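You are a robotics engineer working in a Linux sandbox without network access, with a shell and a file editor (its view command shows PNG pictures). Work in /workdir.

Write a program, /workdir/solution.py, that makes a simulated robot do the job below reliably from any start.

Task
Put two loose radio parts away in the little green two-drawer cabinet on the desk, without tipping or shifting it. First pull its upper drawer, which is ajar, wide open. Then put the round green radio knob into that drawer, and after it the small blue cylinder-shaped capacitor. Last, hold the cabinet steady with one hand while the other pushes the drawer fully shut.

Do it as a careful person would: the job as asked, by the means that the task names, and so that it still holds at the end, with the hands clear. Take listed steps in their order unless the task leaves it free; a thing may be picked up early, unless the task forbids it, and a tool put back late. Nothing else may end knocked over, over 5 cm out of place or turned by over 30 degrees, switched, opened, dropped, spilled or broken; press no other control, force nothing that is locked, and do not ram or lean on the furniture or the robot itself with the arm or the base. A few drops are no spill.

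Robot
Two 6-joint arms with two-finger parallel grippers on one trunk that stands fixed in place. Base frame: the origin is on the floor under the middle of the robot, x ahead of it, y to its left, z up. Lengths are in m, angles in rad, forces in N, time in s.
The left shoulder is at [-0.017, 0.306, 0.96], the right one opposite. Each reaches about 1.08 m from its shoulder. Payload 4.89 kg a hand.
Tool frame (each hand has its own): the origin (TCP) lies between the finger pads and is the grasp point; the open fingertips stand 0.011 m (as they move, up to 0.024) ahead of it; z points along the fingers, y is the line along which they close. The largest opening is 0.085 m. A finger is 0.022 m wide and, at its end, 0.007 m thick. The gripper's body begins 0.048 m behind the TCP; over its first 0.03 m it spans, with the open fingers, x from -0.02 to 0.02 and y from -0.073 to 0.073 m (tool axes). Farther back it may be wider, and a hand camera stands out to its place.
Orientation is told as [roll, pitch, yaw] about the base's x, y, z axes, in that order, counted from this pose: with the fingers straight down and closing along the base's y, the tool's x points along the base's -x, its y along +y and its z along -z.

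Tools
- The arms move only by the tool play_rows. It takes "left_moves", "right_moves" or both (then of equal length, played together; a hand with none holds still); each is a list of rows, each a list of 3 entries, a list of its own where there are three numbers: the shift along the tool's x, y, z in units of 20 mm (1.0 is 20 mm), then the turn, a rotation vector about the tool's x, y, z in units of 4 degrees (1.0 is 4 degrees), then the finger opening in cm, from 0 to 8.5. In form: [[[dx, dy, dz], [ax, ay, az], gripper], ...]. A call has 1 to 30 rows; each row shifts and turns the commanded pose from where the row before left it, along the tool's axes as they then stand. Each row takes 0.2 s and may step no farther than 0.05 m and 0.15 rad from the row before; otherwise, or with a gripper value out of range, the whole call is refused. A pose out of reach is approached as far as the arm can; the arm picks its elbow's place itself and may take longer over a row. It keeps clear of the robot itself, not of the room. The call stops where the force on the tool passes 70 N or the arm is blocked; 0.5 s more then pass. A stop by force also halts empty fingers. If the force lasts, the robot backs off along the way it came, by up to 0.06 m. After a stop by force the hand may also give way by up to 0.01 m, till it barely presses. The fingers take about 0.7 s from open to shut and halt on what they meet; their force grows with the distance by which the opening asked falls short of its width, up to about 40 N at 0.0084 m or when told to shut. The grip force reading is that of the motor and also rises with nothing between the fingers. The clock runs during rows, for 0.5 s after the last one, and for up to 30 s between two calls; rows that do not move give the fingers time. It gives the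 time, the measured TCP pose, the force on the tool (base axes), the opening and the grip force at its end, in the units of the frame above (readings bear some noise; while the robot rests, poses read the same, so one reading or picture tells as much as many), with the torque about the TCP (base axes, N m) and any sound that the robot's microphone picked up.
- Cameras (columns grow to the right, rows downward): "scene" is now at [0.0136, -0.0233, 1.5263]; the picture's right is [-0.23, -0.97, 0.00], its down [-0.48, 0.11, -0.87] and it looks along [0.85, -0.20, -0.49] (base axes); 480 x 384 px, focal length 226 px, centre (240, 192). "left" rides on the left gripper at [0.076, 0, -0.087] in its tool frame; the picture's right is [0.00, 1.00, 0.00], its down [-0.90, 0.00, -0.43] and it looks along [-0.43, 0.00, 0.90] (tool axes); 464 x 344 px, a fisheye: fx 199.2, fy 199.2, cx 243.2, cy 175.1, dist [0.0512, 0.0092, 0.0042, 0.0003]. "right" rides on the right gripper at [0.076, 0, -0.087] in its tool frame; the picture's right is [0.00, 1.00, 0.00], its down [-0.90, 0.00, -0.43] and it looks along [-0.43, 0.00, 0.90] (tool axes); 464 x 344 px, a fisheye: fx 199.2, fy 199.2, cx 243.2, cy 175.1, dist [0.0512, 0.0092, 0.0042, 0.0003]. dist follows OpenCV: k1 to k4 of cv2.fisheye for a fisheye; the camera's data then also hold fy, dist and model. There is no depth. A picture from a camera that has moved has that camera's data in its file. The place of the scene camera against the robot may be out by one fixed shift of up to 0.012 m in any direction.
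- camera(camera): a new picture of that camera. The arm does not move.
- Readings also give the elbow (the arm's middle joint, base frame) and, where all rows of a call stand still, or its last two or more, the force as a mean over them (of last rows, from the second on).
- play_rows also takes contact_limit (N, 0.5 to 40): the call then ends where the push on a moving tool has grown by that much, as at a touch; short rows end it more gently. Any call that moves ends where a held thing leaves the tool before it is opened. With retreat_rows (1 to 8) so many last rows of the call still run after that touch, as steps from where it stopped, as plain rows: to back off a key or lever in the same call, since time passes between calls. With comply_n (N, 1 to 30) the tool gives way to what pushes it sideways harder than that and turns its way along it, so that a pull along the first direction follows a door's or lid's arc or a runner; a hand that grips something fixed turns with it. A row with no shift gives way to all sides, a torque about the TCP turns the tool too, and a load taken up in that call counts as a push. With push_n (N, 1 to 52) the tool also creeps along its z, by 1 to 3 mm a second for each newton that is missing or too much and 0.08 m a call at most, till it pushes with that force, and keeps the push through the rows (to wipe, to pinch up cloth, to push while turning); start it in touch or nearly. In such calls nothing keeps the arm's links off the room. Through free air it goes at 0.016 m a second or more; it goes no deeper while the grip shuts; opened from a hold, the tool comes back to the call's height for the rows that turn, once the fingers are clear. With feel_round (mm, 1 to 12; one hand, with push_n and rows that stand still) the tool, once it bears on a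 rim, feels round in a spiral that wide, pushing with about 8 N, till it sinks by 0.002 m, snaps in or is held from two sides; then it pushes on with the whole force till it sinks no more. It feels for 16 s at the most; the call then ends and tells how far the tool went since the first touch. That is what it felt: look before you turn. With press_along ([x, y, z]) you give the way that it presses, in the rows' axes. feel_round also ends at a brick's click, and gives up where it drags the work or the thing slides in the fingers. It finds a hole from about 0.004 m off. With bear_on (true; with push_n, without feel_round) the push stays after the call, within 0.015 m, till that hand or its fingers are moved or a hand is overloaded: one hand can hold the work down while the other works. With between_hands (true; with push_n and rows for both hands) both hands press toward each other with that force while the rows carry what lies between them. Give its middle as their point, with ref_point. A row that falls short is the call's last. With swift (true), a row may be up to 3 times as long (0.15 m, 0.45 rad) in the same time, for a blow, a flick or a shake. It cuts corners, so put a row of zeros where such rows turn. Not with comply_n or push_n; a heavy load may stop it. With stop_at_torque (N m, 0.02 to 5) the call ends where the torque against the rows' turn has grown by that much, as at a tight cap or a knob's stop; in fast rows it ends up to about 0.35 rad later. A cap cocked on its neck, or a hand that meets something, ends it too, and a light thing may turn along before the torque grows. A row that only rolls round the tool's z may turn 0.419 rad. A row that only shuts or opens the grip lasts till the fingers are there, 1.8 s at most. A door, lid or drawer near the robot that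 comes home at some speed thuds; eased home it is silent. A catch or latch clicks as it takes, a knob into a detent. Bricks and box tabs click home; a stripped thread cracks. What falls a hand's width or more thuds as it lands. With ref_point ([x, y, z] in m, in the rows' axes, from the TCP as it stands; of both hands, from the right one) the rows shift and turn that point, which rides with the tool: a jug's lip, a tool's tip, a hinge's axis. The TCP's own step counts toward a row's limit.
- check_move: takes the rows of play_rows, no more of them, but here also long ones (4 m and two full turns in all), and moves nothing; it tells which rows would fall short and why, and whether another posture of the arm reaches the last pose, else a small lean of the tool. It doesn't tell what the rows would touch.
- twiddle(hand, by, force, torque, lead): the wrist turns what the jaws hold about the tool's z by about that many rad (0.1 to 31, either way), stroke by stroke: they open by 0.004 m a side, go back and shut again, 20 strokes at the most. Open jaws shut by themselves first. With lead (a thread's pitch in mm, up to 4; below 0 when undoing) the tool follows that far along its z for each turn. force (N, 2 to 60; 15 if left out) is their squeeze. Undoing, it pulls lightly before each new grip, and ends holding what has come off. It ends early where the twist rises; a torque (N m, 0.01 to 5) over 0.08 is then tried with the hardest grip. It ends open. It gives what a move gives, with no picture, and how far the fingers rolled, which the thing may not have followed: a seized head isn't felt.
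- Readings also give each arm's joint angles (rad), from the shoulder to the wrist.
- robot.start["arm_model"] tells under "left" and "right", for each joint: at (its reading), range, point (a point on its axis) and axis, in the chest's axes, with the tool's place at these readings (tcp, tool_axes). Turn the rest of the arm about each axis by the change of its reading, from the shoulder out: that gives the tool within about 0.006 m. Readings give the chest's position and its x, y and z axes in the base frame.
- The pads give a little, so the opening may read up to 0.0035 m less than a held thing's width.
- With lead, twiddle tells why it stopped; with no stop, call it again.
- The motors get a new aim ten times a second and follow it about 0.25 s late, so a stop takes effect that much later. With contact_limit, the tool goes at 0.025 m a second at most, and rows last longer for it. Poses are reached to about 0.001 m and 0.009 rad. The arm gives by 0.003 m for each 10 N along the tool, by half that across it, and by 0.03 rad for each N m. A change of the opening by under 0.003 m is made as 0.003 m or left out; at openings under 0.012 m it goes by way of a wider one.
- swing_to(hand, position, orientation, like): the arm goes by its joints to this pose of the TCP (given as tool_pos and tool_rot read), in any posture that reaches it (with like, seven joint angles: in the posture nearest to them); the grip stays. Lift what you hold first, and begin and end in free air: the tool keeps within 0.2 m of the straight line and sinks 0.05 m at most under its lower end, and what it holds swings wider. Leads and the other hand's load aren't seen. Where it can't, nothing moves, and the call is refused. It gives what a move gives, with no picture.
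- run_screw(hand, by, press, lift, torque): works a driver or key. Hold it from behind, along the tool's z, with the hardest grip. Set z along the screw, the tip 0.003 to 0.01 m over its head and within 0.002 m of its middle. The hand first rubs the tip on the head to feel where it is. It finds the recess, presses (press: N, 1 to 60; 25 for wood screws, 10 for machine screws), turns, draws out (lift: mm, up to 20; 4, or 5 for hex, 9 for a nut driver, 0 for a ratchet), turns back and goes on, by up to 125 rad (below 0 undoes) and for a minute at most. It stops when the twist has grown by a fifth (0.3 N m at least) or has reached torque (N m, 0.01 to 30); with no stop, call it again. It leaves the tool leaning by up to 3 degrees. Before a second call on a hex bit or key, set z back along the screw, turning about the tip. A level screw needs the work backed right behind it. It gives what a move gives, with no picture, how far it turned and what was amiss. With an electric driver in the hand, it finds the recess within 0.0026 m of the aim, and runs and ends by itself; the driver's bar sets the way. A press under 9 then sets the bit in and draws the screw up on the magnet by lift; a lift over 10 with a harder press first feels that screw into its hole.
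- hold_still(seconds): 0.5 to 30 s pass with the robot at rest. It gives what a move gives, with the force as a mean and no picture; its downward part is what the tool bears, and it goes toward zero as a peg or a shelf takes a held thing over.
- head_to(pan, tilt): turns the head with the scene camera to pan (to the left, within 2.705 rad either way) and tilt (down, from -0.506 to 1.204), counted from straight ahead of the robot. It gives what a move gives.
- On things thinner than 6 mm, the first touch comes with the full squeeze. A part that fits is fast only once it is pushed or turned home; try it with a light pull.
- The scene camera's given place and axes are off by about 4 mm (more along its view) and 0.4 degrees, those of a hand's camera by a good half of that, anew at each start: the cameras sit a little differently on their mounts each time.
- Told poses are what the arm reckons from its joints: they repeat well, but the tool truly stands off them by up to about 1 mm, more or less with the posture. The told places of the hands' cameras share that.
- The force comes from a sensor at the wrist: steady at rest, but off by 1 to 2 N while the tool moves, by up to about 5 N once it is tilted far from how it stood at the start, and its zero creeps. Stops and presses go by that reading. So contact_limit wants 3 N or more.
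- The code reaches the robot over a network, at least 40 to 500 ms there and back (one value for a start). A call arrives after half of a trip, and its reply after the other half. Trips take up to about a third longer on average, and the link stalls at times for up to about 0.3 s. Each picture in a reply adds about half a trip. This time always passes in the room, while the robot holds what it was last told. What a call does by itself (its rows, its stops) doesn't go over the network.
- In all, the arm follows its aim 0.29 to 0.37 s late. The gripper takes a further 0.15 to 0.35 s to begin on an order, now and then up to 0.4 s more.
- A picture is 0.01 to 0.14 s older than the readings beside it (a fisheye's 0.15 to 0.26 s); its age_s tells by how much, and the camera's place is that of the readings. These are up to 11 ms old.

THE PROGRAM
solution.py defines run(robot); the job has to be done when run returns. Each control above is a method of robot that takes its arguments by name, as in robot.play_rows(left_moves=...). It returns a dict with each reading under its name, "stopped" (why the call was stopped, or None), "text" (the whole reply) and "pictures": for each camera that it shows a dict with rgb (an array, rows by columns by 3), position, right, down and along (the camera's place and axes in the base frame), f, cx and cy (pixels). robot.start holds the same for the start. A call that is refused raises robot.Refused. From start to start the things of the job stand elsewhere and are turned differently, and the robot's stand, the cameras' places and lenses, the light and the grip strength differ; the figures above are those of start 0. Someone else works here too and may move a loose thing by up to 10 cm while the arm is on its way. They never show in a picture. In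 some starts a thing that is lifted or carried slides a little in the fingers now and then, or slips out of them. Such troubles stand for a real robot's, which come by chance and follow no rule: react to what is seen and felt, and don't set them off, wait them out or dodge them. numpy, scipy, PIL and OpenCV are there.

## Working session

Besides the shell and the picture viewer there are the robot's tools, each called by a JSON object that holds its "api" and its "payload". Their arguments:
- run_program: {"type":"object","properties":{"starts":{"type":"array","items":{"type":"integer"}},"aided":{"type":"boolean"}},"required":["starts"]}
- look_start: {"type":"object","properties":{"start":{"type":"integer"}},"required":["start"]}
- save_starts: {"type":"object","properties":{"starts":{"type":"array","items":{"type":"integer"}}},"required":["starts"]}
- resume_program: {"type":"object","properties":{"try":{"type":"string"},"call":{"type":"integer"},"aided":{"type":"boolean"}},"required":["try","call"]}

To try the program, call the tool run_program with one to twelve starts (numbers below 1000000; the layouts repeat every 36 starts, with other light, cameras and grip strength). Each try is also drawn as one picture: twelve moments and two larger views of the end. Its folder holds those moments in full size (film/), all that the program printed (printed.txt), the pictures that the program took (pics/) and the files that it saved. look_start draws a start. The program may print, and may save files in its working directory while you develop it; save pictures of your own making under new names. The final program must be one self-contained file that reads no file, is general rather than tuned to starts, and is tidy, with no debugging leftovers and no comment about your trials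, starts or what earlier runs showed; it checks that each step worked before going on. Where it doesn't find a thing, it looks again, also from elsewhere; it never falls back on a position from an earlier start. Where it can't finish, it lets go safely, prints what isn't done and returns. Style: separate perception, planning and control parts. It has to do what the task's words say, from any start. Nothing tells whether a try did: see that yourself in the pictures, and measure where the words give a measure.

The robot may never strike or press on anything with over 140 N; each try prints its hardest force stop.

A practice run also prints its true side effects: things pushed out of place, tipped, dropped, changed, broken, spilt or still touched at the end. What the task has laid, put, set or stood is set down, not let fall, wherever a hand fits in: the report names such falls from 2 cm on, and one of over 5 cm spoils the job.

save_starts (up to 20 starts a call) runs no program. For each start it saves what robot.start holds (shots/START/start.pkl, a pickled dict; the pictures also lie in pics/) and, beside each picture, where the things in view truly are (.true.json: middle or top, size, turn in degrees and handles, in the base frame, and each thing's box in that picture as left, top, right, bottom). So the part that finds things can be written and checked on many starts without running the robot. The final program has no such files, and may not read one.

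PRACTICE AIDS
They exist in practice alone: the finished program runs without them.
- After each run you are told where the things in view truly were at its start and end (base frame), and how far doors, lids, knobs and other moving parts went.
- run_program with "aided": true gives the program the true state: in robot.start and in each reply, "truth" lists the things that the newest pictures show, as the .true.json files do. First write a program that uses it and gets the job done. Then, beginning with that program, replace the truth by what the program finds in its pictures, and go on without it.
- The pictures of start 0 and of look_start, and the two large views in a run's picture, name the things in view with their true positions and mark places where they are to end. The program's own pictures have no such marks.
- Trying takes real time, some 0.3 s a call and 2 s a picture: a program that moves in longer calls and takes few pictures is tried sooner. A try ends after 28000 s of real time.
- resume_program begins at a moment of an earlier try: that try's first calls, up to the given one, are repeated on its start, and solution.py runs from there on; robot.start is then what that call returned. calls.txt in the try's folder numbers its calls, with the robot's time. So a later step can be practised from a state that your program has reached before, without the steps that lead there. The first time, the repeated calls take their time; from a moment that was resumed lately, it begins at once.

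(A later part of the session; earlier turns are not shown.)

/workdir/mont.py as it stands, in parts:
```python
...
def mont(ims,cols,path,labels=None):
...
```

View /workdir/v/a.png

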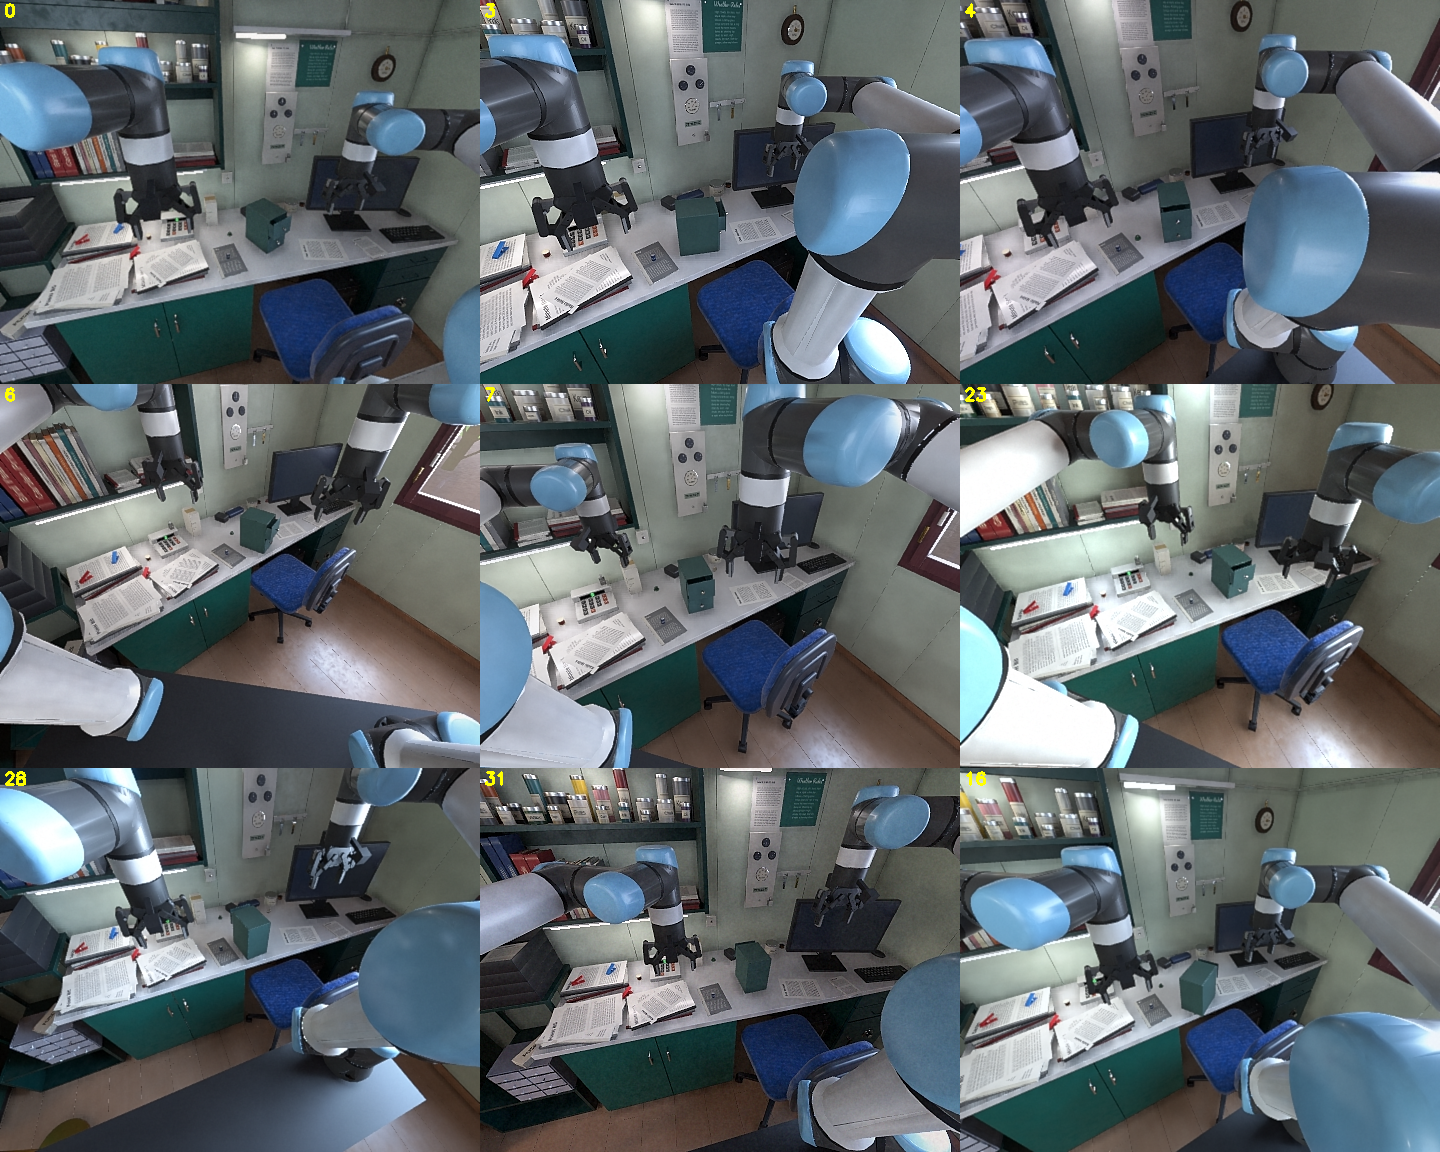

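View /workdir/v/b.png

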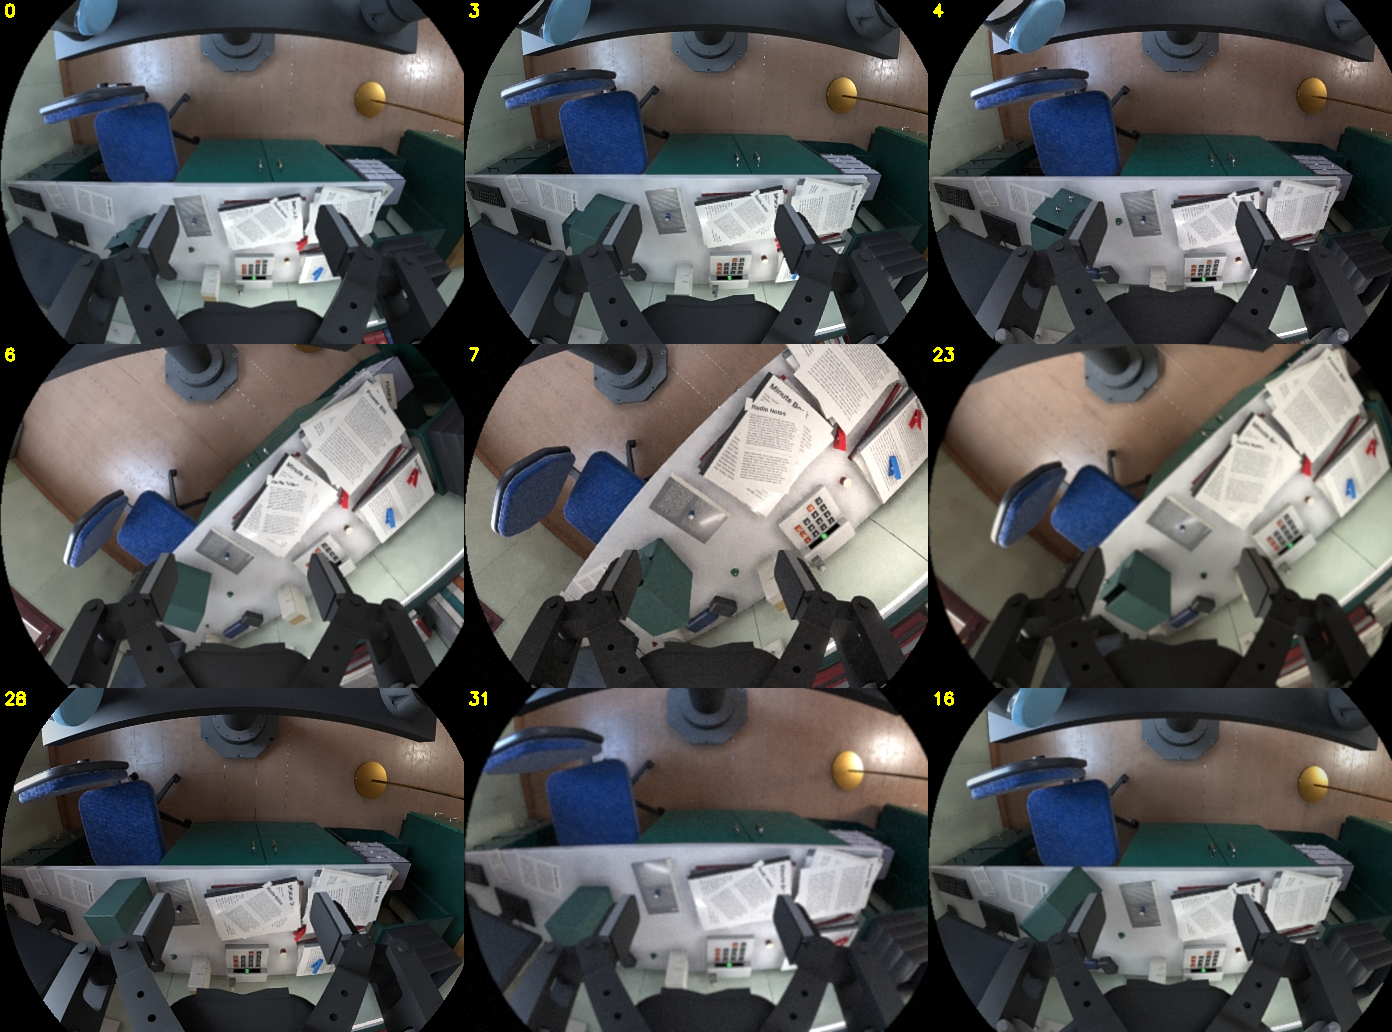

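```bash
cd /workdir; cat > lay.py <<'E'
import json,pickle,numpy as np
def layout(s):
    T={}
    for c in ['scene','right','left']:
        for t in json.load(open(f'/workdir/shots/{s}/pics/000_{c}.true.json'))['things']:
            T[t['name']]=t
    return T
if __name__=='__main__':
  for s in range(36):
    T=layout(s); c=np.array(T['card file']['centre'][:2]); y=np.radians(T['card file']['yaw']-90); a=np.array([np.cos(y),np.sin(y)]); b=np.array([-a[1],a[0]])
    cs=[c+i*.08*a+j*.06*b for i in(-1,1) for j in(-1,1)]
    L=np.array([.06,.42]);R=np.array([.06,-.42])
    k=T.get('radio knob'); 
    print(s,'head %4d'%np.degrees(np.arctan2(a[1],a[0])),'L ctr %.3f near %.3f'%(np.linalg.norm(c-L),min(np.linalg.norm(p-L) for p in cs)),'R ctr %.3f handle_open R %.3f L %.3f'%(np.linalg.norm(c-R),np.linalg.norm(c+.213*a-R),np.linalg.norm(c+.213*a-L)), ('knob R %.3f L %.3f  cabframe %.3f %.3f'%(np.linalg.norm(k['centre'][:2]-R),np.linalg.norm(k['centre'][:2]-L),(k['centre'][:2]-c)@a,(k['centre'][:2]-c)@b)) if k else '')
E
python3 lay.py
cat > solution.py <<'E'
import numpy as np, pickle, time
from scipy.spatial.transform import Rotation as Rot
R0=np.diag([-1.,1,-1])
def pose(r,h): return np.array(r[h+'_tool_pos']), Rot.from_euler('xyz',r[h+'_tool_rot']).as_matrix()@R0
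def run(robot):
    st={'r':robot.start}; shots=[]
    def go(h,p,R,g=8.5):
        p0,Ra=pose(st['r'],h); p=np.array(p)
        rv=Rot.from_matrix(Ra.T@R).as_rotvec()
        n=int(max(np.linalg.norm(p-p0)/.04,np.linalg.norm(rv)/.14))+1
        rows=[]
        for k in range(n):
            Rk=Ra@Rot.from_rotvec(rv*k/n).as_matrix()
            rows.append([(Rk.T@(p-p0)/n/.02).tolist(),(rv/n/np.radians(4)).tolist(),g])
        rows+= [[[0,0,0],[0,0,0],g]]*2
        for i in range(0,len(rows),30):
            t=time.time()
            r=robot.play_rows(**{h+'_moves':rows[i:i+30]})
        st['r']=r
        print('GO',p,n,list(r['pictures']),time.time()-t); print(r['text'])
        print({k:v for k,v in r.items() if k not in('pictures','text')})
    def snap(c):
        r=robot.camera(camera=c); shots.append((c,r['pictures'][c])); print(r['text'],r.keys())
    def ori(yaw,tilt=0): return (Rot.from_euler('z',yaw,degrees=True)*Rot.from_euler('y',-tilt,degrees=True)).as_matrix()@R0
    print(dir(robot))
    go('right',[.70,-.40,1.12],ori(0,10)); snap('right')
    go('right',[.73,-.42,0.99],ori(25,10)); snap('right')
    go('right',[.68,-.44,0.93],ori(25,35)); snap('right')
    go('right',[.76,-.40,1.02],ori(25,0)); snap('right')
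    go('right',[.76,-.40,1.02],ori(90,0)); snap('right')
    go('right',[.74,-.46,0.96],ori(90,20)); snap('right')
    go('right',[.72,-.3,1.1],ori(0,10)); snap('right')
    go('right',[.78,-.15,1.0],ori(0,10)); snap('right')
    go('right',[.74,-.15,.83],ori(0,0)); snap('right')
    go('right',[.8,-.15,.95],ori(0,20))
    go('right',[.93,-.17,.83],ori(0,20)); snap('right')
    go('right',[.75,-.17,1.1],ori(0,20))
    print(robot.check_move(right_moves=[[[0,0,30],[0,0,0],8.5]]))
    r=robot.head_to(pan=-.3,tilt=.6); print(r['text'],list(r['pictures']))
    pickle.dump(shots,open('shots.pkl','wb'))
E
```

```text
0 head -155 L ctr 1.116 near 1.033 R ctr 0.807 handle_open R 0.611 L 1.058 knob R 0.917 L 1.077  cabframe -0.145 -0.113
1 head   74 L ctr 1.010 near 0.917 R ctr 0.677 handle_open R 0.786 L 0.914 knob R 0.918 L 1.076  cabframe 0.200 -0.167
2 head -158 L ctr 1.103 near 1.016 R ctr 0.802 handle_open R 0.601 L 1.033 knob R 0.942 L 1.034  cabframe -0.172 -0.182
3 head -108 L ctr 1.018 near 0.926 R ctr 0.675 handle_open R 0.618 L 1.141 
4 head  158 L ctr 1.057 near 0.957 R ctr 0.655 handle_open R 0.466 L 0.878 knob R 0.715 L 0.958  cabframe 0.028 -0.169
5 head   57 L ctr 1.117 near 1.046 R ctr 0.810 handle_open R 0.955 L 1.098 knob R 0.894 L 1.060  cabframe 0.166 0.038
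6 head -113 L ctr 0.970 near 0.913 R ctr 1.003 handle_open R 0.850 L 0.994 
7 head -147 L ctr 0.749 near 0.649 R ctr 1.042 handle_open R 0.835 L 0.605 knob R 1.231 L 0.778  cabframe -0.148 -0.176
8 head   86 L ctr 1.067 near 0.968 R ctr 0.700 handle_open R 0.755 L 0.928 
9 head   96 L ctr 1.098 near 0.999 R ctr 0.856 handle_open R 0.894 L 0.957 
10 head   47 L ctr 1.051 near 0.986 R ctr 0.695 handle_open R 0.863 L 1.051 knob R 0.903 L 0.995  cabframe 0.300 0.070
11 head -138 L ctr 1.001 near 0.941 R ctr 0.637 handle_open R 0.482 L 1.034 
12 head  173 L ctr 1.156 near 1.056 R ctr 0.790 handle_open R 0.579 L 1.002 
13 head  146 L ctr 1.061 near 0.971 R ctr 0.751 handle_open R 0.605 L 0.853 
14 head -155 L ctr 1.074 near 0.995 R ctr 0.718 handle_open R 0.526 L 1.033 
15 head   29 L ctr 1.071 near 1.001 R ctr 0.692 handle_open R 0.886 L 1.129 knob R 0.830 L 1.128  cabframe 0.142 -0.023
16 head  -54 L ctr 1.000 near 0.921 R ctr 0.600 handle_open R 0.736 L 1.213 knob R 0.826 L 1.046  cabframe 0.012 0.248
17 head -157 L ctr 1.116 near 1.038 R ctr 0.712 handle_open R 0.526 L 1.075 
18 head   71 L ctr 1.205 near 1.116 R ctr 0.842 handle_open R 0.929 L 1.126 knob R 0.943 L 1.035  cabframe 0.330 0.063
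19 head  -93 L ctr 1.086 near 0.987 R ctr 0.660 handle_open R 0.690 L 1.256 knob R 0.654 L 0.970  cabframe -0.137 -0.023
20 head  113 L ctr 0.998 near 0.905 R ctr 0.632 handle_open R 0.605 L 0.796 knob R 0.816 L 1.001  cabframe 0.081 -0.205
21 head   83 L ctr 1.037 near 0.940 R ctr 0.714 handle_open R 0.792 L 0.915 
22 head -162 L ctr 1.082 near 0.996 R ctr 0.731 handle_open R 0.528 L 1.013 
23 head -132 L ctr 0.846 near 0.757 R ctr 1.030 handle_open R 0.822 L 0.771 knob R 1.194 L 0.841  cabframe -0.180 -0.131
24 head  -35 L ctr 1.030 near 0.938 R ctr 0.657 handle_open R 0.833 L 1.237 knob R 0.937 L 1.024  cabframe 0.028 0.354
25 head -116 L ctr 1.034 near 0.946 R ctr 0.636 handle_open R 0.568 L 1.143 knob R 0.828 L 1.019  cabframe -0.239 0.067
26 head   88 L ctr 1.003 near 0.904 R ctr 0.664 handle_open R 0.730 L 0.860 
27 head -159 L ctr 1.073 near 0.992 R ctr 0.688 handle_open R 0.493 L 1.024 knob R 0.993 L 1.158  cabframe -0.333 -0.078
28 head    7 L ctr 1.006 near 0.913 R ctr 0.645 handle_open R 0.858 L 1.135 knob R 0.961 L 1.183  cabframe 0.315 0.033
29 head   65 L ctr 1.116 near 1.032 R ctr 0.772 handle_open R 0.890 L 1.057 knob R 0.894 L 1.090  cabframe 0.185 -0.027
30 head -122 L ctr 1.085 near 1.007 R ctr 0.724 handle_open R 0.628 L 1.163 knob R 0.862 L 1.091  cabframe -0.170 0.041
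31 head    3 L ctr 1.082 near 0.985 R ctr 0.741 handle_open R 0.954 L 1.230 knob R 1.001 L 1.167  cabframe 0.249 0.144
32 head  177 L ctr 1.127 near 1.028 R ctr 0.748 handle_open R 0.535 L 0.989 knob R 0.933 L 0.974  cabframe -0.087 -0.381
33 head   38 L ctr 1.121 near 1.055 R ctr 0.780 handle_open R 0.961 L 1.163 
34 head -117 L ctr 1.095 near 1.011 R ctr 0.732 handle_open R 0.656 L 1.188 knob R 0.836 L 0.972  cabframe -0.247 -0.061
35 head   32 L ctr 1.019 near 0.955 R ctr 0.616 handle_open R 0.808 L 1.060 knob R 0.649 L 0.928  cabframe 0.081 0.104
```

{"api": "run_program", "payload": {"starts": [0], "aided": true}}

```text
start 0: the program ran to its end; ended at 35 s after 24 calls; force stops 0; side effects: none; picture: runs/004_start0/film.png
truly, at the start (base frame, m): upper card file drawer middle [0.821, -0.374, 0.869], slid to 0.025 (shut 0.0, open 0.116); radio knob middle [0.948, -0.19, 0.743], turned 55.0 degrees; card file middle [0.864, -0.354, 0.835], turned -65.0 degrees
truly, at the end (base frame, m): upper card file drawer middle [0.887, -0.381, 0.869], slid to 0.0246 (shut 0.0, open 0.116); radio knob middle [0.948, -0.19, 0.743], turned 55.0 degrees; capacitor middle [0.78, -0.15, 0.755], turned -90.0 degrees; card file middle [0.931, -0.364, 0.835], turned -69.0 degrees; booklet middle [0.772, -0.15, 0.738], turned -82.0 degrees; booklet middle [1.095, -0.018, 1.137], turned 1.0 degrees; booklet middle [1.099, -0.02, 1.143], turned 0.0 degrees; booklet middle [1.101, -0.019, 1.12], turned -4.0 degrees; booklet middle [1.097, -0.014, 1.152], turned 0.0 degrees; booklet middle [1.096, -0.014, 1.17], turned -3.0 degrees; booklet middle [1.103, -0.016, 1.13], turned -4.0 degrees; booklet middle [1.099, -0.014, 1.178], turned -4.0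 degrees; water bill middle [1.1, -0.015, 1.182], its own corners [[1.026, -0.12, 1.182], [1.174, -0.12, 1.182], [1.174, 0.09, 1.182], [1.026, 0.09, 1.182]], 100% lying open; booklet middle [1.103, -0.01, 1.161], turned -2.0 degrees; lower card file drawer middle [0.91, -0.372, 0.771], slid to 0.0 (shut 0.0, open 0.116); radio notes middle [0.789, 0.107, 0.76], its own corners [[0.796, -0.021, 0.759], [0.912, 0.07, 0.76], [0.783, 0.235, 0.76], [0.666, 0.144, 0.76]], 100% lying open
truly, parts that move: upper card file drawer slides from 0 (shut) to 116 (open) mm: 25 at the start, 24.6 to 25 on the way, 24.6 at the end; lower card file drawer slides from 0 (shut) to 116 (open) mm: 0 at the start, 0 to 0 on the way, 0 at the end; desk light switch turns from 0 (shut) to 44 (open) degrees: 44 at the start, 44 to 44 on the way, 44 at the end; adding machine clear key slides from 0 (shut) to 3 (open) mm: -0 at the start, -0 to -0 on the way, -0 at the end; adding machine three key slides from 0 (shut) to 3 (open) mm: -0 at the start, -0 to -0 on the way, -0 at the end; adding machine two key slides from 0 (shut) to 3 (open) mm: -0 at the start, -0 to -0 on the way, -0 at the end; adding machine zero key slides from 0 (shut) to 3 (open) mm: -0 at the start, -0 to -0 on the way, -0 at the end; adding machine one key slides from 0 (shut) to 3 (open) mm: -0 at the start, -0 to -0 on the way, -0 at the end
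134, 1.14]}, {'name': 'booklet', 'centre': [1.099, -0.02, 1.143], 'size': [0.15, 0.25, 0.007], 'yaw': 0.0, 'tilt': 0, 'foot_top_z': [1.14, 1.147]}, {'name': 'booklet', 'centre': [1.101, -0.019, 1.12], 'size': [0.15, 0.25, 0.01], 'yaw': -4.0, 'tilt': 0, 'foot_top_z': [1.115, 1.125]}, {'name': 'booklet', 'centre': [1.097, -0.014, 1.152], 'size': [0.15, 0.25, 0.01], 'yaw': 0.0, 'tilt': 0, 'foot_top_z': [1.147, 1.156]}, {'name': 'booklet', 'centre': [1.096, -0.014, 1.17], 'size': [0.15, 0.25, 0.009], 'yaw': -3.0, 'tilt': 0, 'foot_top_z': [1.165, 1.175]}, {'name': 'booklet', 'centre': [1.103, -0.016, 1.13], 'size': [0.15, 0.25, 0.009], 'yaw': -4.0, 'tilt': 0, 'foot_top_z': [1.125, 1.134]}, {'name': 'booklet', 'centre': [1.099, -0.014, 1.178], 'size': [0.15, 0.25, 0.007], 'yaw': -4.0, 'tilt': 0, 'foot_top_z': [1.175, 1.182]}, {'name': 'water bill', 'centre': [1.1, -0.015, 1.182], 'corners': [[1.174, -0.12, 1.182], [1.174, 0.09, 1.182], [1.026, 0.09, 1.182], [1.026, -0.12, 1.182]], 'top_z': 1.183, 'own_corners': [[1.026, -0.12, 1.182], [1.174, -0.12, 1.182], [1.174, 0.09, 1.182], [1.026, 0.09, 1.182]], 'lies_open': 1.0}, {'name': 'booklet', 'centre': [1.103, -0.01, 1.161], 'size': [0.15, 0.25, 0.009], 'yaw': -2.0, 'tilt': 0, 'foot_top_z': [1.156, 1.165]}, {'name': 'lower card file drawer', 'centre': [0.91, -0.372, 0.771], 'handles': [[0.839, -0.399, 0.785]], 'moves': 'slides', 'axis': [-0.94, -0.35, 0.0], 'now': 0.0, 'shut_open': [0.0, 0.116]}, {'name': 'radio notes', 'centre': [0.789, 0.107, 0.76], 'corners': [[0.912, 0.07, 0.76], [0.783, 0.235, 0.76], [0.666, 0.144, 0.76], [0.796, -0.021, 0.759]], 'top_z': 0.761, 'own_corners': [[0.796, -0.021, 0.759], [0.912, 0.07, 0.76], [0.783, 0.235, 0.76], [0.666, 0.144, 0.76]], 'lies_open': 1.0}], 'pictures': {}}
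time_s: 34.7
left_tool_pos: [0.3862, 0.0368, 1.2437]
left_tool_rot: [0.0, 0.0, 0.0]
left_force: [0.3, 0.5, -0.4]
left_torque: [-0.07, 0.05, -0.01]
left_width: 0.0853
left_grip_force: 0.0
left_joint angles: [0.595, 0.014, 0.0, 1.297, 1.311, 1.571, 0.595]
left_elbow: [0.061, 0.4109, 1.3851]
right_tool_pos: [0.7504, -0.1709, 1.1003]
right_tool_rot: [0.004, -0.347, 0.0]
right_force: [0.4, 0.4, -1.2]
right_torque: [-0.06, -0.02, -0.03]
right_width: 0.0853
right_grip_force: 0.0
right_joint angles: [0.182, 0.389, 0.0, 1.332, 2.063, 1.63, 0.173]
right_elbow: [0.217, -0.384, 1.3531]
chest position: [-0.0001, 0.0001, 0.9601]
chest axes: [[1.0, 0.0, 0.0], [0.0, 1.0, 0.0], [0.0, 0.0, 1.0]]
head pan, tilt: [-0.298, 0.602] []
```

```bash
cd /workdir/runs/004_start0; ls . pics film; cat calls.txt; cut -c1-260 printed.txt | head -60; grep -n -A12 -i "row " printed.txt | cut -c1-400 | tail -30; grep -n "right_force" printed.txt | cut -c1-60; cd /workdir; python3 -c "
import pickle,mont
s=pickle.load(open('runs/004_start0/shots.pkl','rb'))
mont.mont([p['rgb'] for c,p in s],3,'v/a.png')"
```

```text
.:
calls.txt
film
film.png
pics
printed.txt
shots.pkl
solution.py

film:
00_0s.png
01_5s.png
02_5s.png
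03_10s.png
04_16s.png
05_16s.png
06_22s.png
07_22s.png
08_27s.png
09_33s.png
10_33s.png
11_35s.png

pics:
000_left.json
000_left.png
000_right.json
000_right.png
000_scene.json
000_scene.png
002_right.json
002_right.png
004_right.json
004_right.png
007_right.json
007_right.png
009_right.json
009_right.png
012_right.json
012_right.png
015_right.json
015_right.png
017_right.json
017_right.png
020_right.json
020_right.png
022_right.json
022_right.png
026_right.json
026_right.png
1 2.6 s play_rows
2 2.8 s camera
3 5.0 s play_rows
4 5.2 s camera
5 7.4 s play_rows
6 7.6 s camera
7 10.0 s play_rows
8 10.3 s camera
9 13.5 s play_rows
10 13.7 s camera
11 15.7 s play_rows
12 15.9 s camera
13 19.7 s play_rows
14 20.0 s camera
15 22.4 s play_rows
16 22.6 s camera
17 25.0 s play_rows
18 25.3 s camera
19 27.4 s play_rows
20 29.7 s play_rows
21 30.0 s camera
22 33.1 s play_rows
23 33.4 s check_move
24 34.7 s head_to
['Refused', '__class__', '__delattr__', '__dict__', '__dir__', '__doc__', '__eq__', '__firstlineno__', '__format__', '__ge__', '__getattr__', '__getattribute__', '__getstate__', '__gt__', '__hash__', '__init__', '__init_subclass__', '__le__', '__lt__', '__modu
GO [ 0.7  -0.4   1.12] 7 [] 3.503246545791626
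time_s: 2.6
left_tool_pos: [0.3864, 0.037, 1.2437]
left_tool_rot: [0.0, 0.0, 0.0]
left_force: [0.3, -0.1, -0.3]
left_mean force: [0.15, -0.04, -0.18]
left_torque: [0.01, 0.05, 0.0]
left_width: 0.0853
left_grip_force: 0.0
left_joint angles: [0.595, 0.014, 0.0, 1.297, 1.311, 1.571, 0.595]
left_elbow: [0.061, 0.4109, 1.3851]
right_tool_pos: [0.7, -0.3986, 1.1201]
right_tool_rot: [0.0, -0.175, 0.0]
right_force: [-0.3, 0.5, -1.0]
right_mean force: [0.26, 0.34, -0.78]
right_torque: [-0.06, -0.05, -0.01]
right_width: 0.0853
right_grip_force: 0.0
right_joint angles: [-0.19, 0.223, 0.0, 1.433, 1.826, 1.539, -0.187]
right_elbow: [0.154, -0.4311, 1.374]
right joints allow a turn about the tool's z of: [3.142, -2.793]
chest position: [-0.0001, 0.0001, 0.9601]
chest axes: [[1.0, 0.0, 0.0], [0.0, 1.0, 0.0], [0.0, 0.0, 1.0]]
head pan, tilt: [-0.23, 0.511]
{'stopped': None, 'time_s': 2.6, 'left_tool_pos': [0.3864, 0.037, 1.2437], 'left_tool_rot': [0.0, 0.0, 0.0], 'left_force': [0.3, -0.1, -0.3], 'left_mean force': [0.15, -0.04, -0.18], 'left_torque': [0.01, 0.05, 0.0], 'left_width': 0.0853, 'left_grip_force': 0.
taken dict_keys(['stopped', 'text', 'taken', 'truth', 'pictures'])
GO [ 0.73 -0.42  0.99] 4 [] 2.8180348873138428
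time_s: 5.0
left_tool_pos: [0.3864, 0.0368, 1.2437]
left_tool_rot: [0.0, 0.0, 0.0]
left_force: [0.3, -0.5, -0.1]
left_mean force: [0.26, -0.13, -0.07]
left_torque: [0.05, 0.06, 0.0]
left_width: 0.0853
left_grip_force: 0.1
left_joint angles: [0.595, 0.014, 0.0, 1.297, 1.311, 1.571, 0.595]
left_elbow: [0.061, 0.4109, 1.3851]
right_tool_pos: [0.7298, -0.4206, 0.9899]
right_tool_rot: [-0.004, -0.174, 0.436]
right_force: [-0.7, 0.1, -0.8]
right_mean force: [-0.08, 0.29, -0.72]
right_torque: [-0.03, -0.13, -0.03]
right_width: 0.0853
right_grip_force: 0.0
right_joint angles: [-0.243, 0.368, 0.0, 1.574, 2.08, 1.464, -0.67]
right_elbow: [0.2099, -0.45, 1.3568]
right joints allow a turn about the tool's z of: [3.665, -2.269]
chest position: [-0.0001, -0.0, 0.9601]
chest axes: [[1.0, 0.0, 0.0], [0.0, 1.0, 0.0001], [0.0, -0.0001, 1.0]]
head pan, tilt: [-0.23, 0.511]
{'stopped': None, 'time_s': 5.0, 'left_tool_pos': [0.3864, 0.0368, 1.2437], 'left_tool_rot': [0.0, 0.0, 0.0], 'left_force': [0.3, -0.5, -0.1], 'left_mean force': [0.26, -0.13, -0.07], 'left_torque': [0.05, 0.06, 0.0], 'left_width': 0.0853, 'left_grip_force': 0
taken dict_keys(['stopped', 'text', 'taken', 'truth', 'pictures'])
GO [ 0.68 -0.44  0.93] 4 [] 3.2081618309020996
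time_s: 7.4
left_tool_pos: [0.3863, 0.0368, 1.2437]
left_tool_rot: [0.0, 0.0, 0.0]
left_force: [0.0, -0.2, 0.0]
left_mean force: [0.13, -0.08, -0.11]
left_torque: [0.01, 0.01, -0.02]
312:{'stopped': None, 'text': 'every row is in reach', 'every row is in reach': '', 'truth': [{'name': 'upper card file drawer', 'centre': [0.887, -0.381, 0.869], 'handles': [[0.816, -0.407, 0.883]], 'moves': 'slides', 'axis': [-0.94, -0.35, 0.0], 'now': 0.0246, 'shut_open': [0.0, 0.116]}, {'name': 'radio knob', 'centre': [0.948, -0.19, 0.743], 'size': [0.028, 0.028, 0.017], 'yaw': 55.0, 'tilt': 0
313-time_s: 34.7
314-left_tool_pos: [0.3862, 0.0368, 1.2437]
315-left_tool_rot: [0.0, 0.0, 0.0]
316-left_force: [0.3, 0.5, -0.4]
317-left_torque: [-0.07, 0.05, -0.01]
318-left_width: 0.0853
319-left_grip_force: 0.0
320-left_joint angles: [0.595, 0.014, 0.0, 1.297, 1.311, 1.571, 0.595]
321-left_elbow: [0.061, 0.4109, 1.3851]
322-right_tool_pos: [0.7504, -0.1709, 1.1003]
323-right_tool_rot: [0.004, -0.347, 0.0]
324-right_force: [0.4, 0.4, -1.2]
15:right_force: [-0.3, 0.5, -1.0]
26:{'stopped': None, 'time_s': 2.6, 'left_tool_pos': [0.3864
41:right_force: [-0.7, 0.1, -0.8]
52:{'stopped': None, 'time_s': 5.0, 'left_tool_pos': [0.3864
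67:right_force: [0.4, 1.9, 0.1]
78:{'stopped': None, 'time_s': 7.4, 'left_tool_pos': [0.3863
93:right_force: [-0.6, 0.4, -0.5]
104:{'stopped': None, 'time_s': 10.0, 'left_tool_pos': [0.38
119:right_force: [-0.4, 0.7, 0.0]
130:{'stopped': None, 'time_s': 13.5, 'left_tool_pos': [0.38
145:right_force: [-0.3, 0.8, 1.1]
156:{'stopped': None, 'time_s': 15.7, 'left_tool_pos': [0.38
171:right_force: [-0.9, -0.2, -0.8]
182:{'stopped': None, 'time_s': 19.7, 'left_tool_pos': [0.38
197:right_force: [-0.9, 0.9, -0.3]
208:{'stopped': None, 'time_s': 22.4, 'left_tool_pos': [0.38
223:right_force: [-0.2, 0.5, -0.1]
234:{'stopped': None, 'time_s': 25.0, 'left_tool_pos': [0.38
249:right_force: [0.3, 0.8, -1.6]
260:{'stopped': None, 'time_s': 27.4, 'left_tool_pos': [0.38
274:right_force: [-0.1, 1.1, -1.1]
285:{'stopped': None, 'time_s': 29.7, 'left_tool_pos': [0.38
300:right_force: [0.2, 0.5, -1.0]
311:{'stopped': None, 'time_s': 33.1, 'left_tool_pos': [0.38
324:right_force: [0.4, 0.4, -1.2]
```

View /workdir/runs/004_start0/film.png

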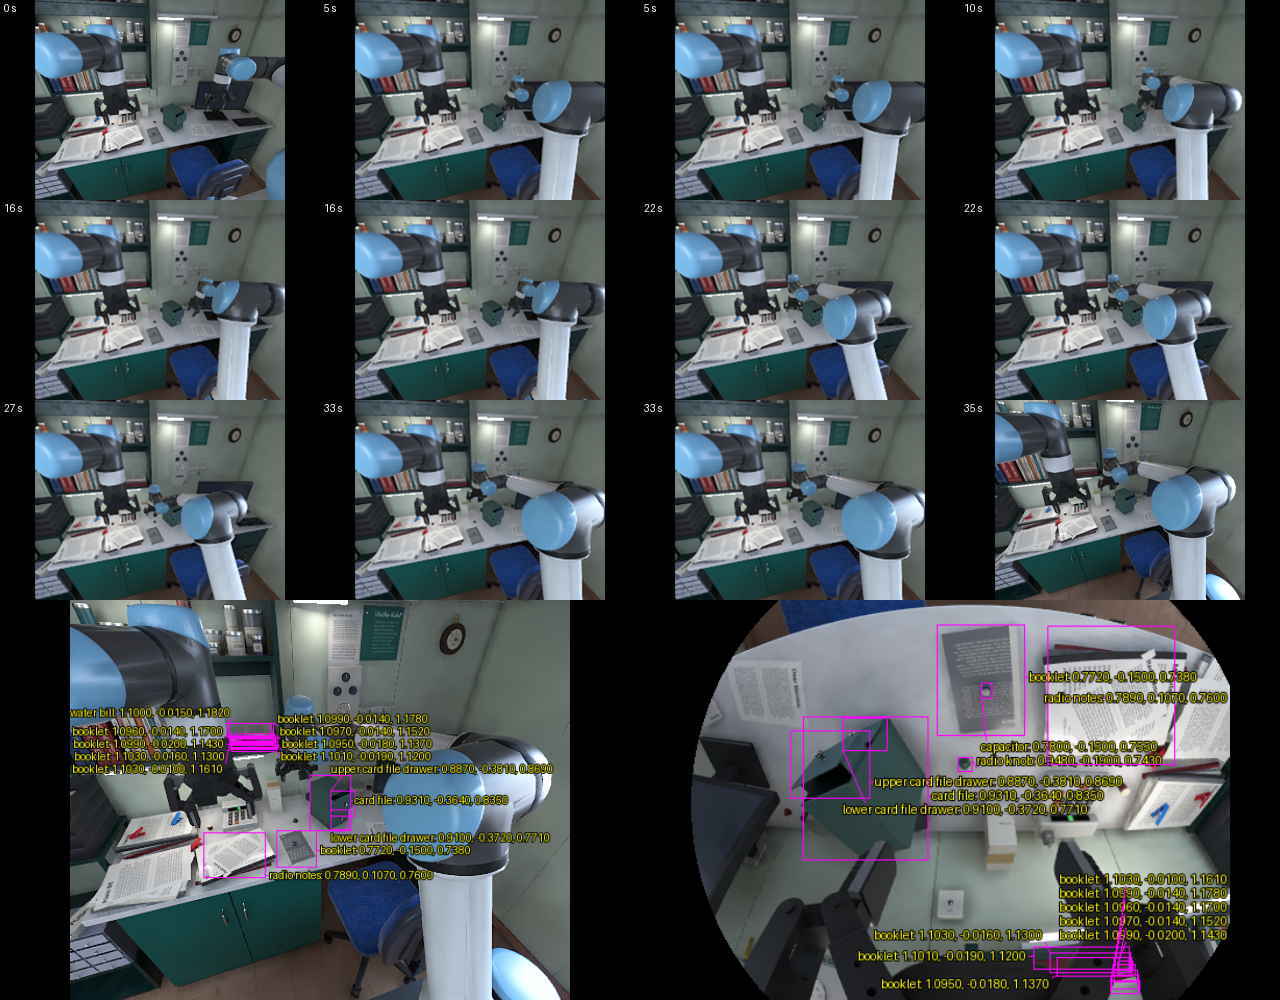

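```bash
cd /workdir/runs/004_start0; grep -o "'time_s': [0-9.]*\|'name': 'card file', 'centre': [^]]*]" printed.txt | paste -sd' ' | sed "s/'time_s'/\n/g"
```

```text
: 2.6 'name': 'card file', 'centre': [0.864, -0.354, 0.835] 
: 5.0 'name': 'card file', 'centre': [0.864, -0.354, 0.835] 
: 7.4 'name': 'card file', 'centre': [0.864, -0.354, 0.835] 
: 10.0 'name': 'card file', 'centre': [0.864, -0.354, 0.835] 
: 13.5 'name': 'card file', 'centre': [0.864, -0.354, 0.835] 
: 15.7 'name': 'card file', 'centre': [0.931, -0.364, 0.835] 
: 19.7 'name': 'card file', 'centre': [0.931, -0.364, 0.835] 
: 22.4 'name': 'card file', 'centre': [0.931, -0.364, 0.835] 
: 25.0 'name': 'card file', 'centre': [0.931, -0.364, 0.835] 
: 27.4 'name': 'card file', 'centre': [0.931, -0.364, 0.835] 
: 29.7 'name': 'card file', 'centre': [0.931, -0.364, 0.835] 
: 33.1 'name': 'card file', 'centre': [0.931, -0.364, 0.835] 'name': 'card file', 'centre': [0.931, -0.364, 0.835]
```

View /workdir/v/a.png

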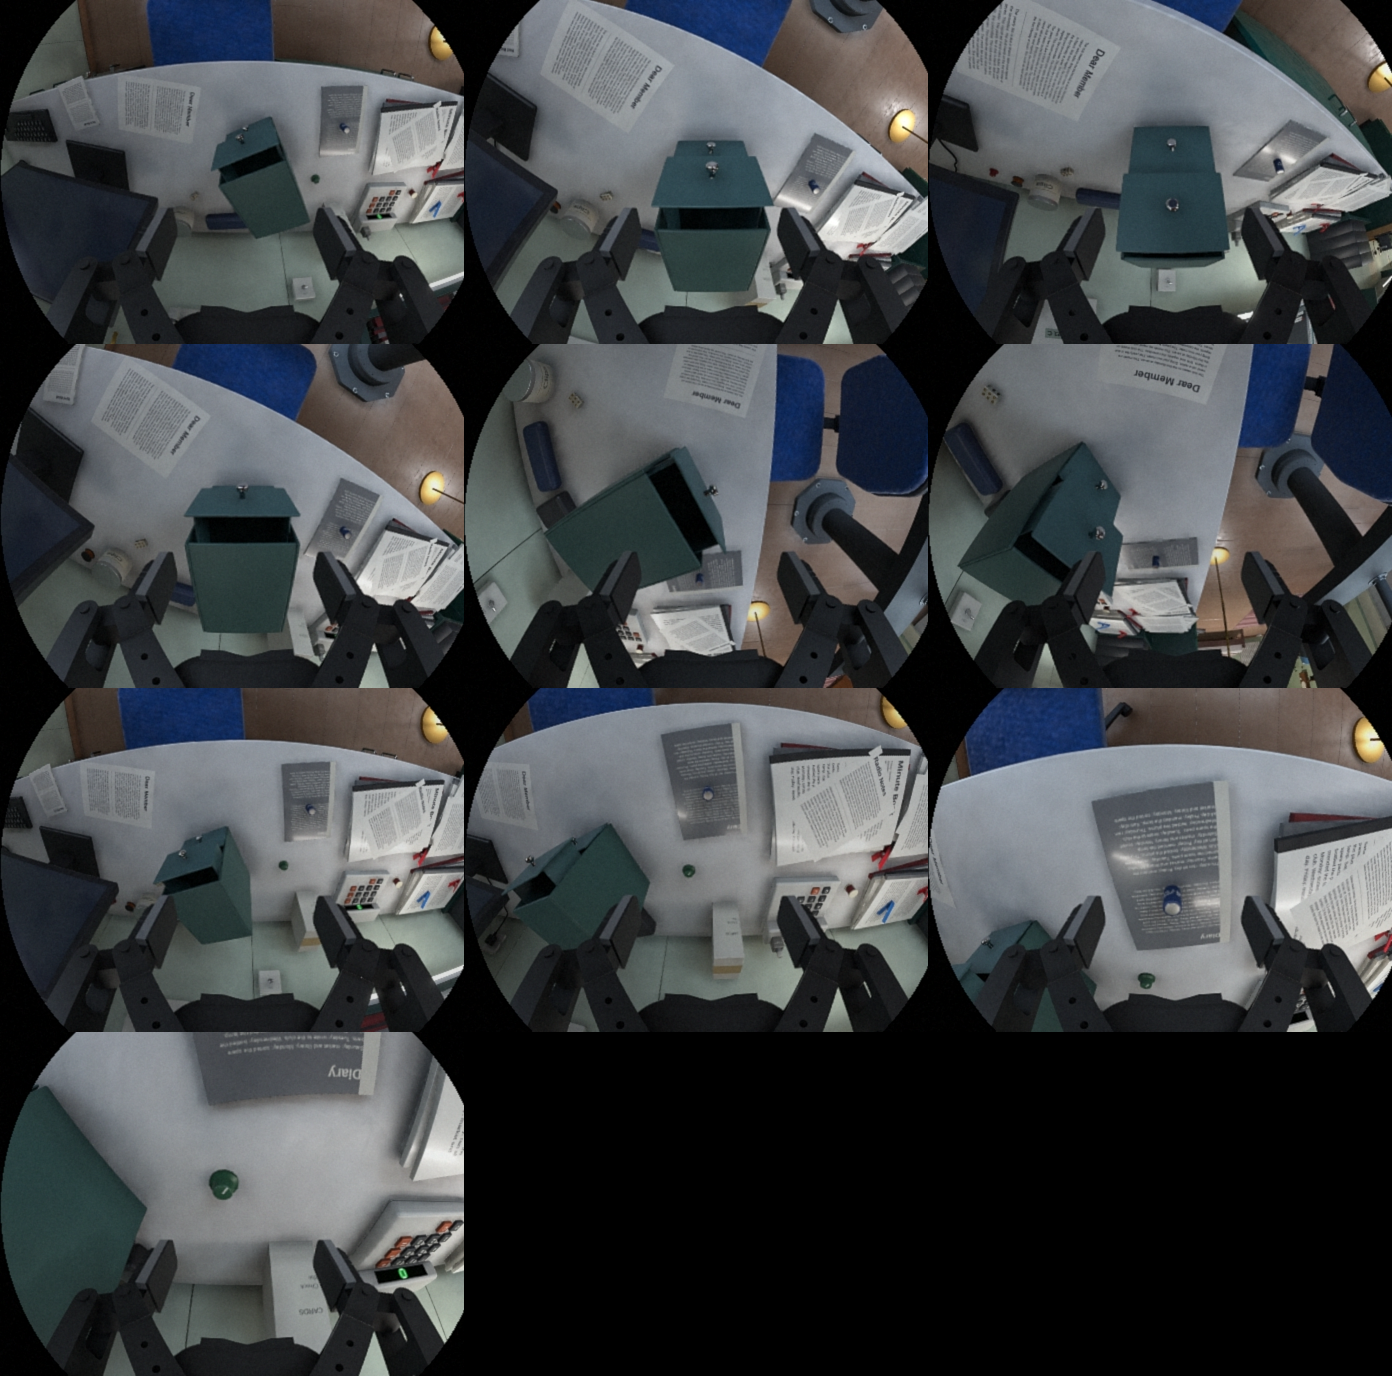

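```bash
cd /workdir; python3 -c "
import pickle,mont,cv2,numpy as np
s=pickle.load(open('runs/004_start0/shots.pkl','rb'))
def crop(i,x,y,w): 
    im=s[i][1]['rgb'][y-w//2:y+w//2,x-w//2:x+w//2]
    im=(255*(im/255.)**0.6).astype(np.uint8)
    return cv2.resize(im,(520,520),interpolation=cv2.INTER_CUBIC)
mont.mont([crop(1,245,200,150),crop(2,243,200,170),crop(4,215,160,150),crop(5,130,170,170),crop(8,243,212,60),crop(9,224,153,60)],3,'v/a.png')"
```

```text
(no output)
```

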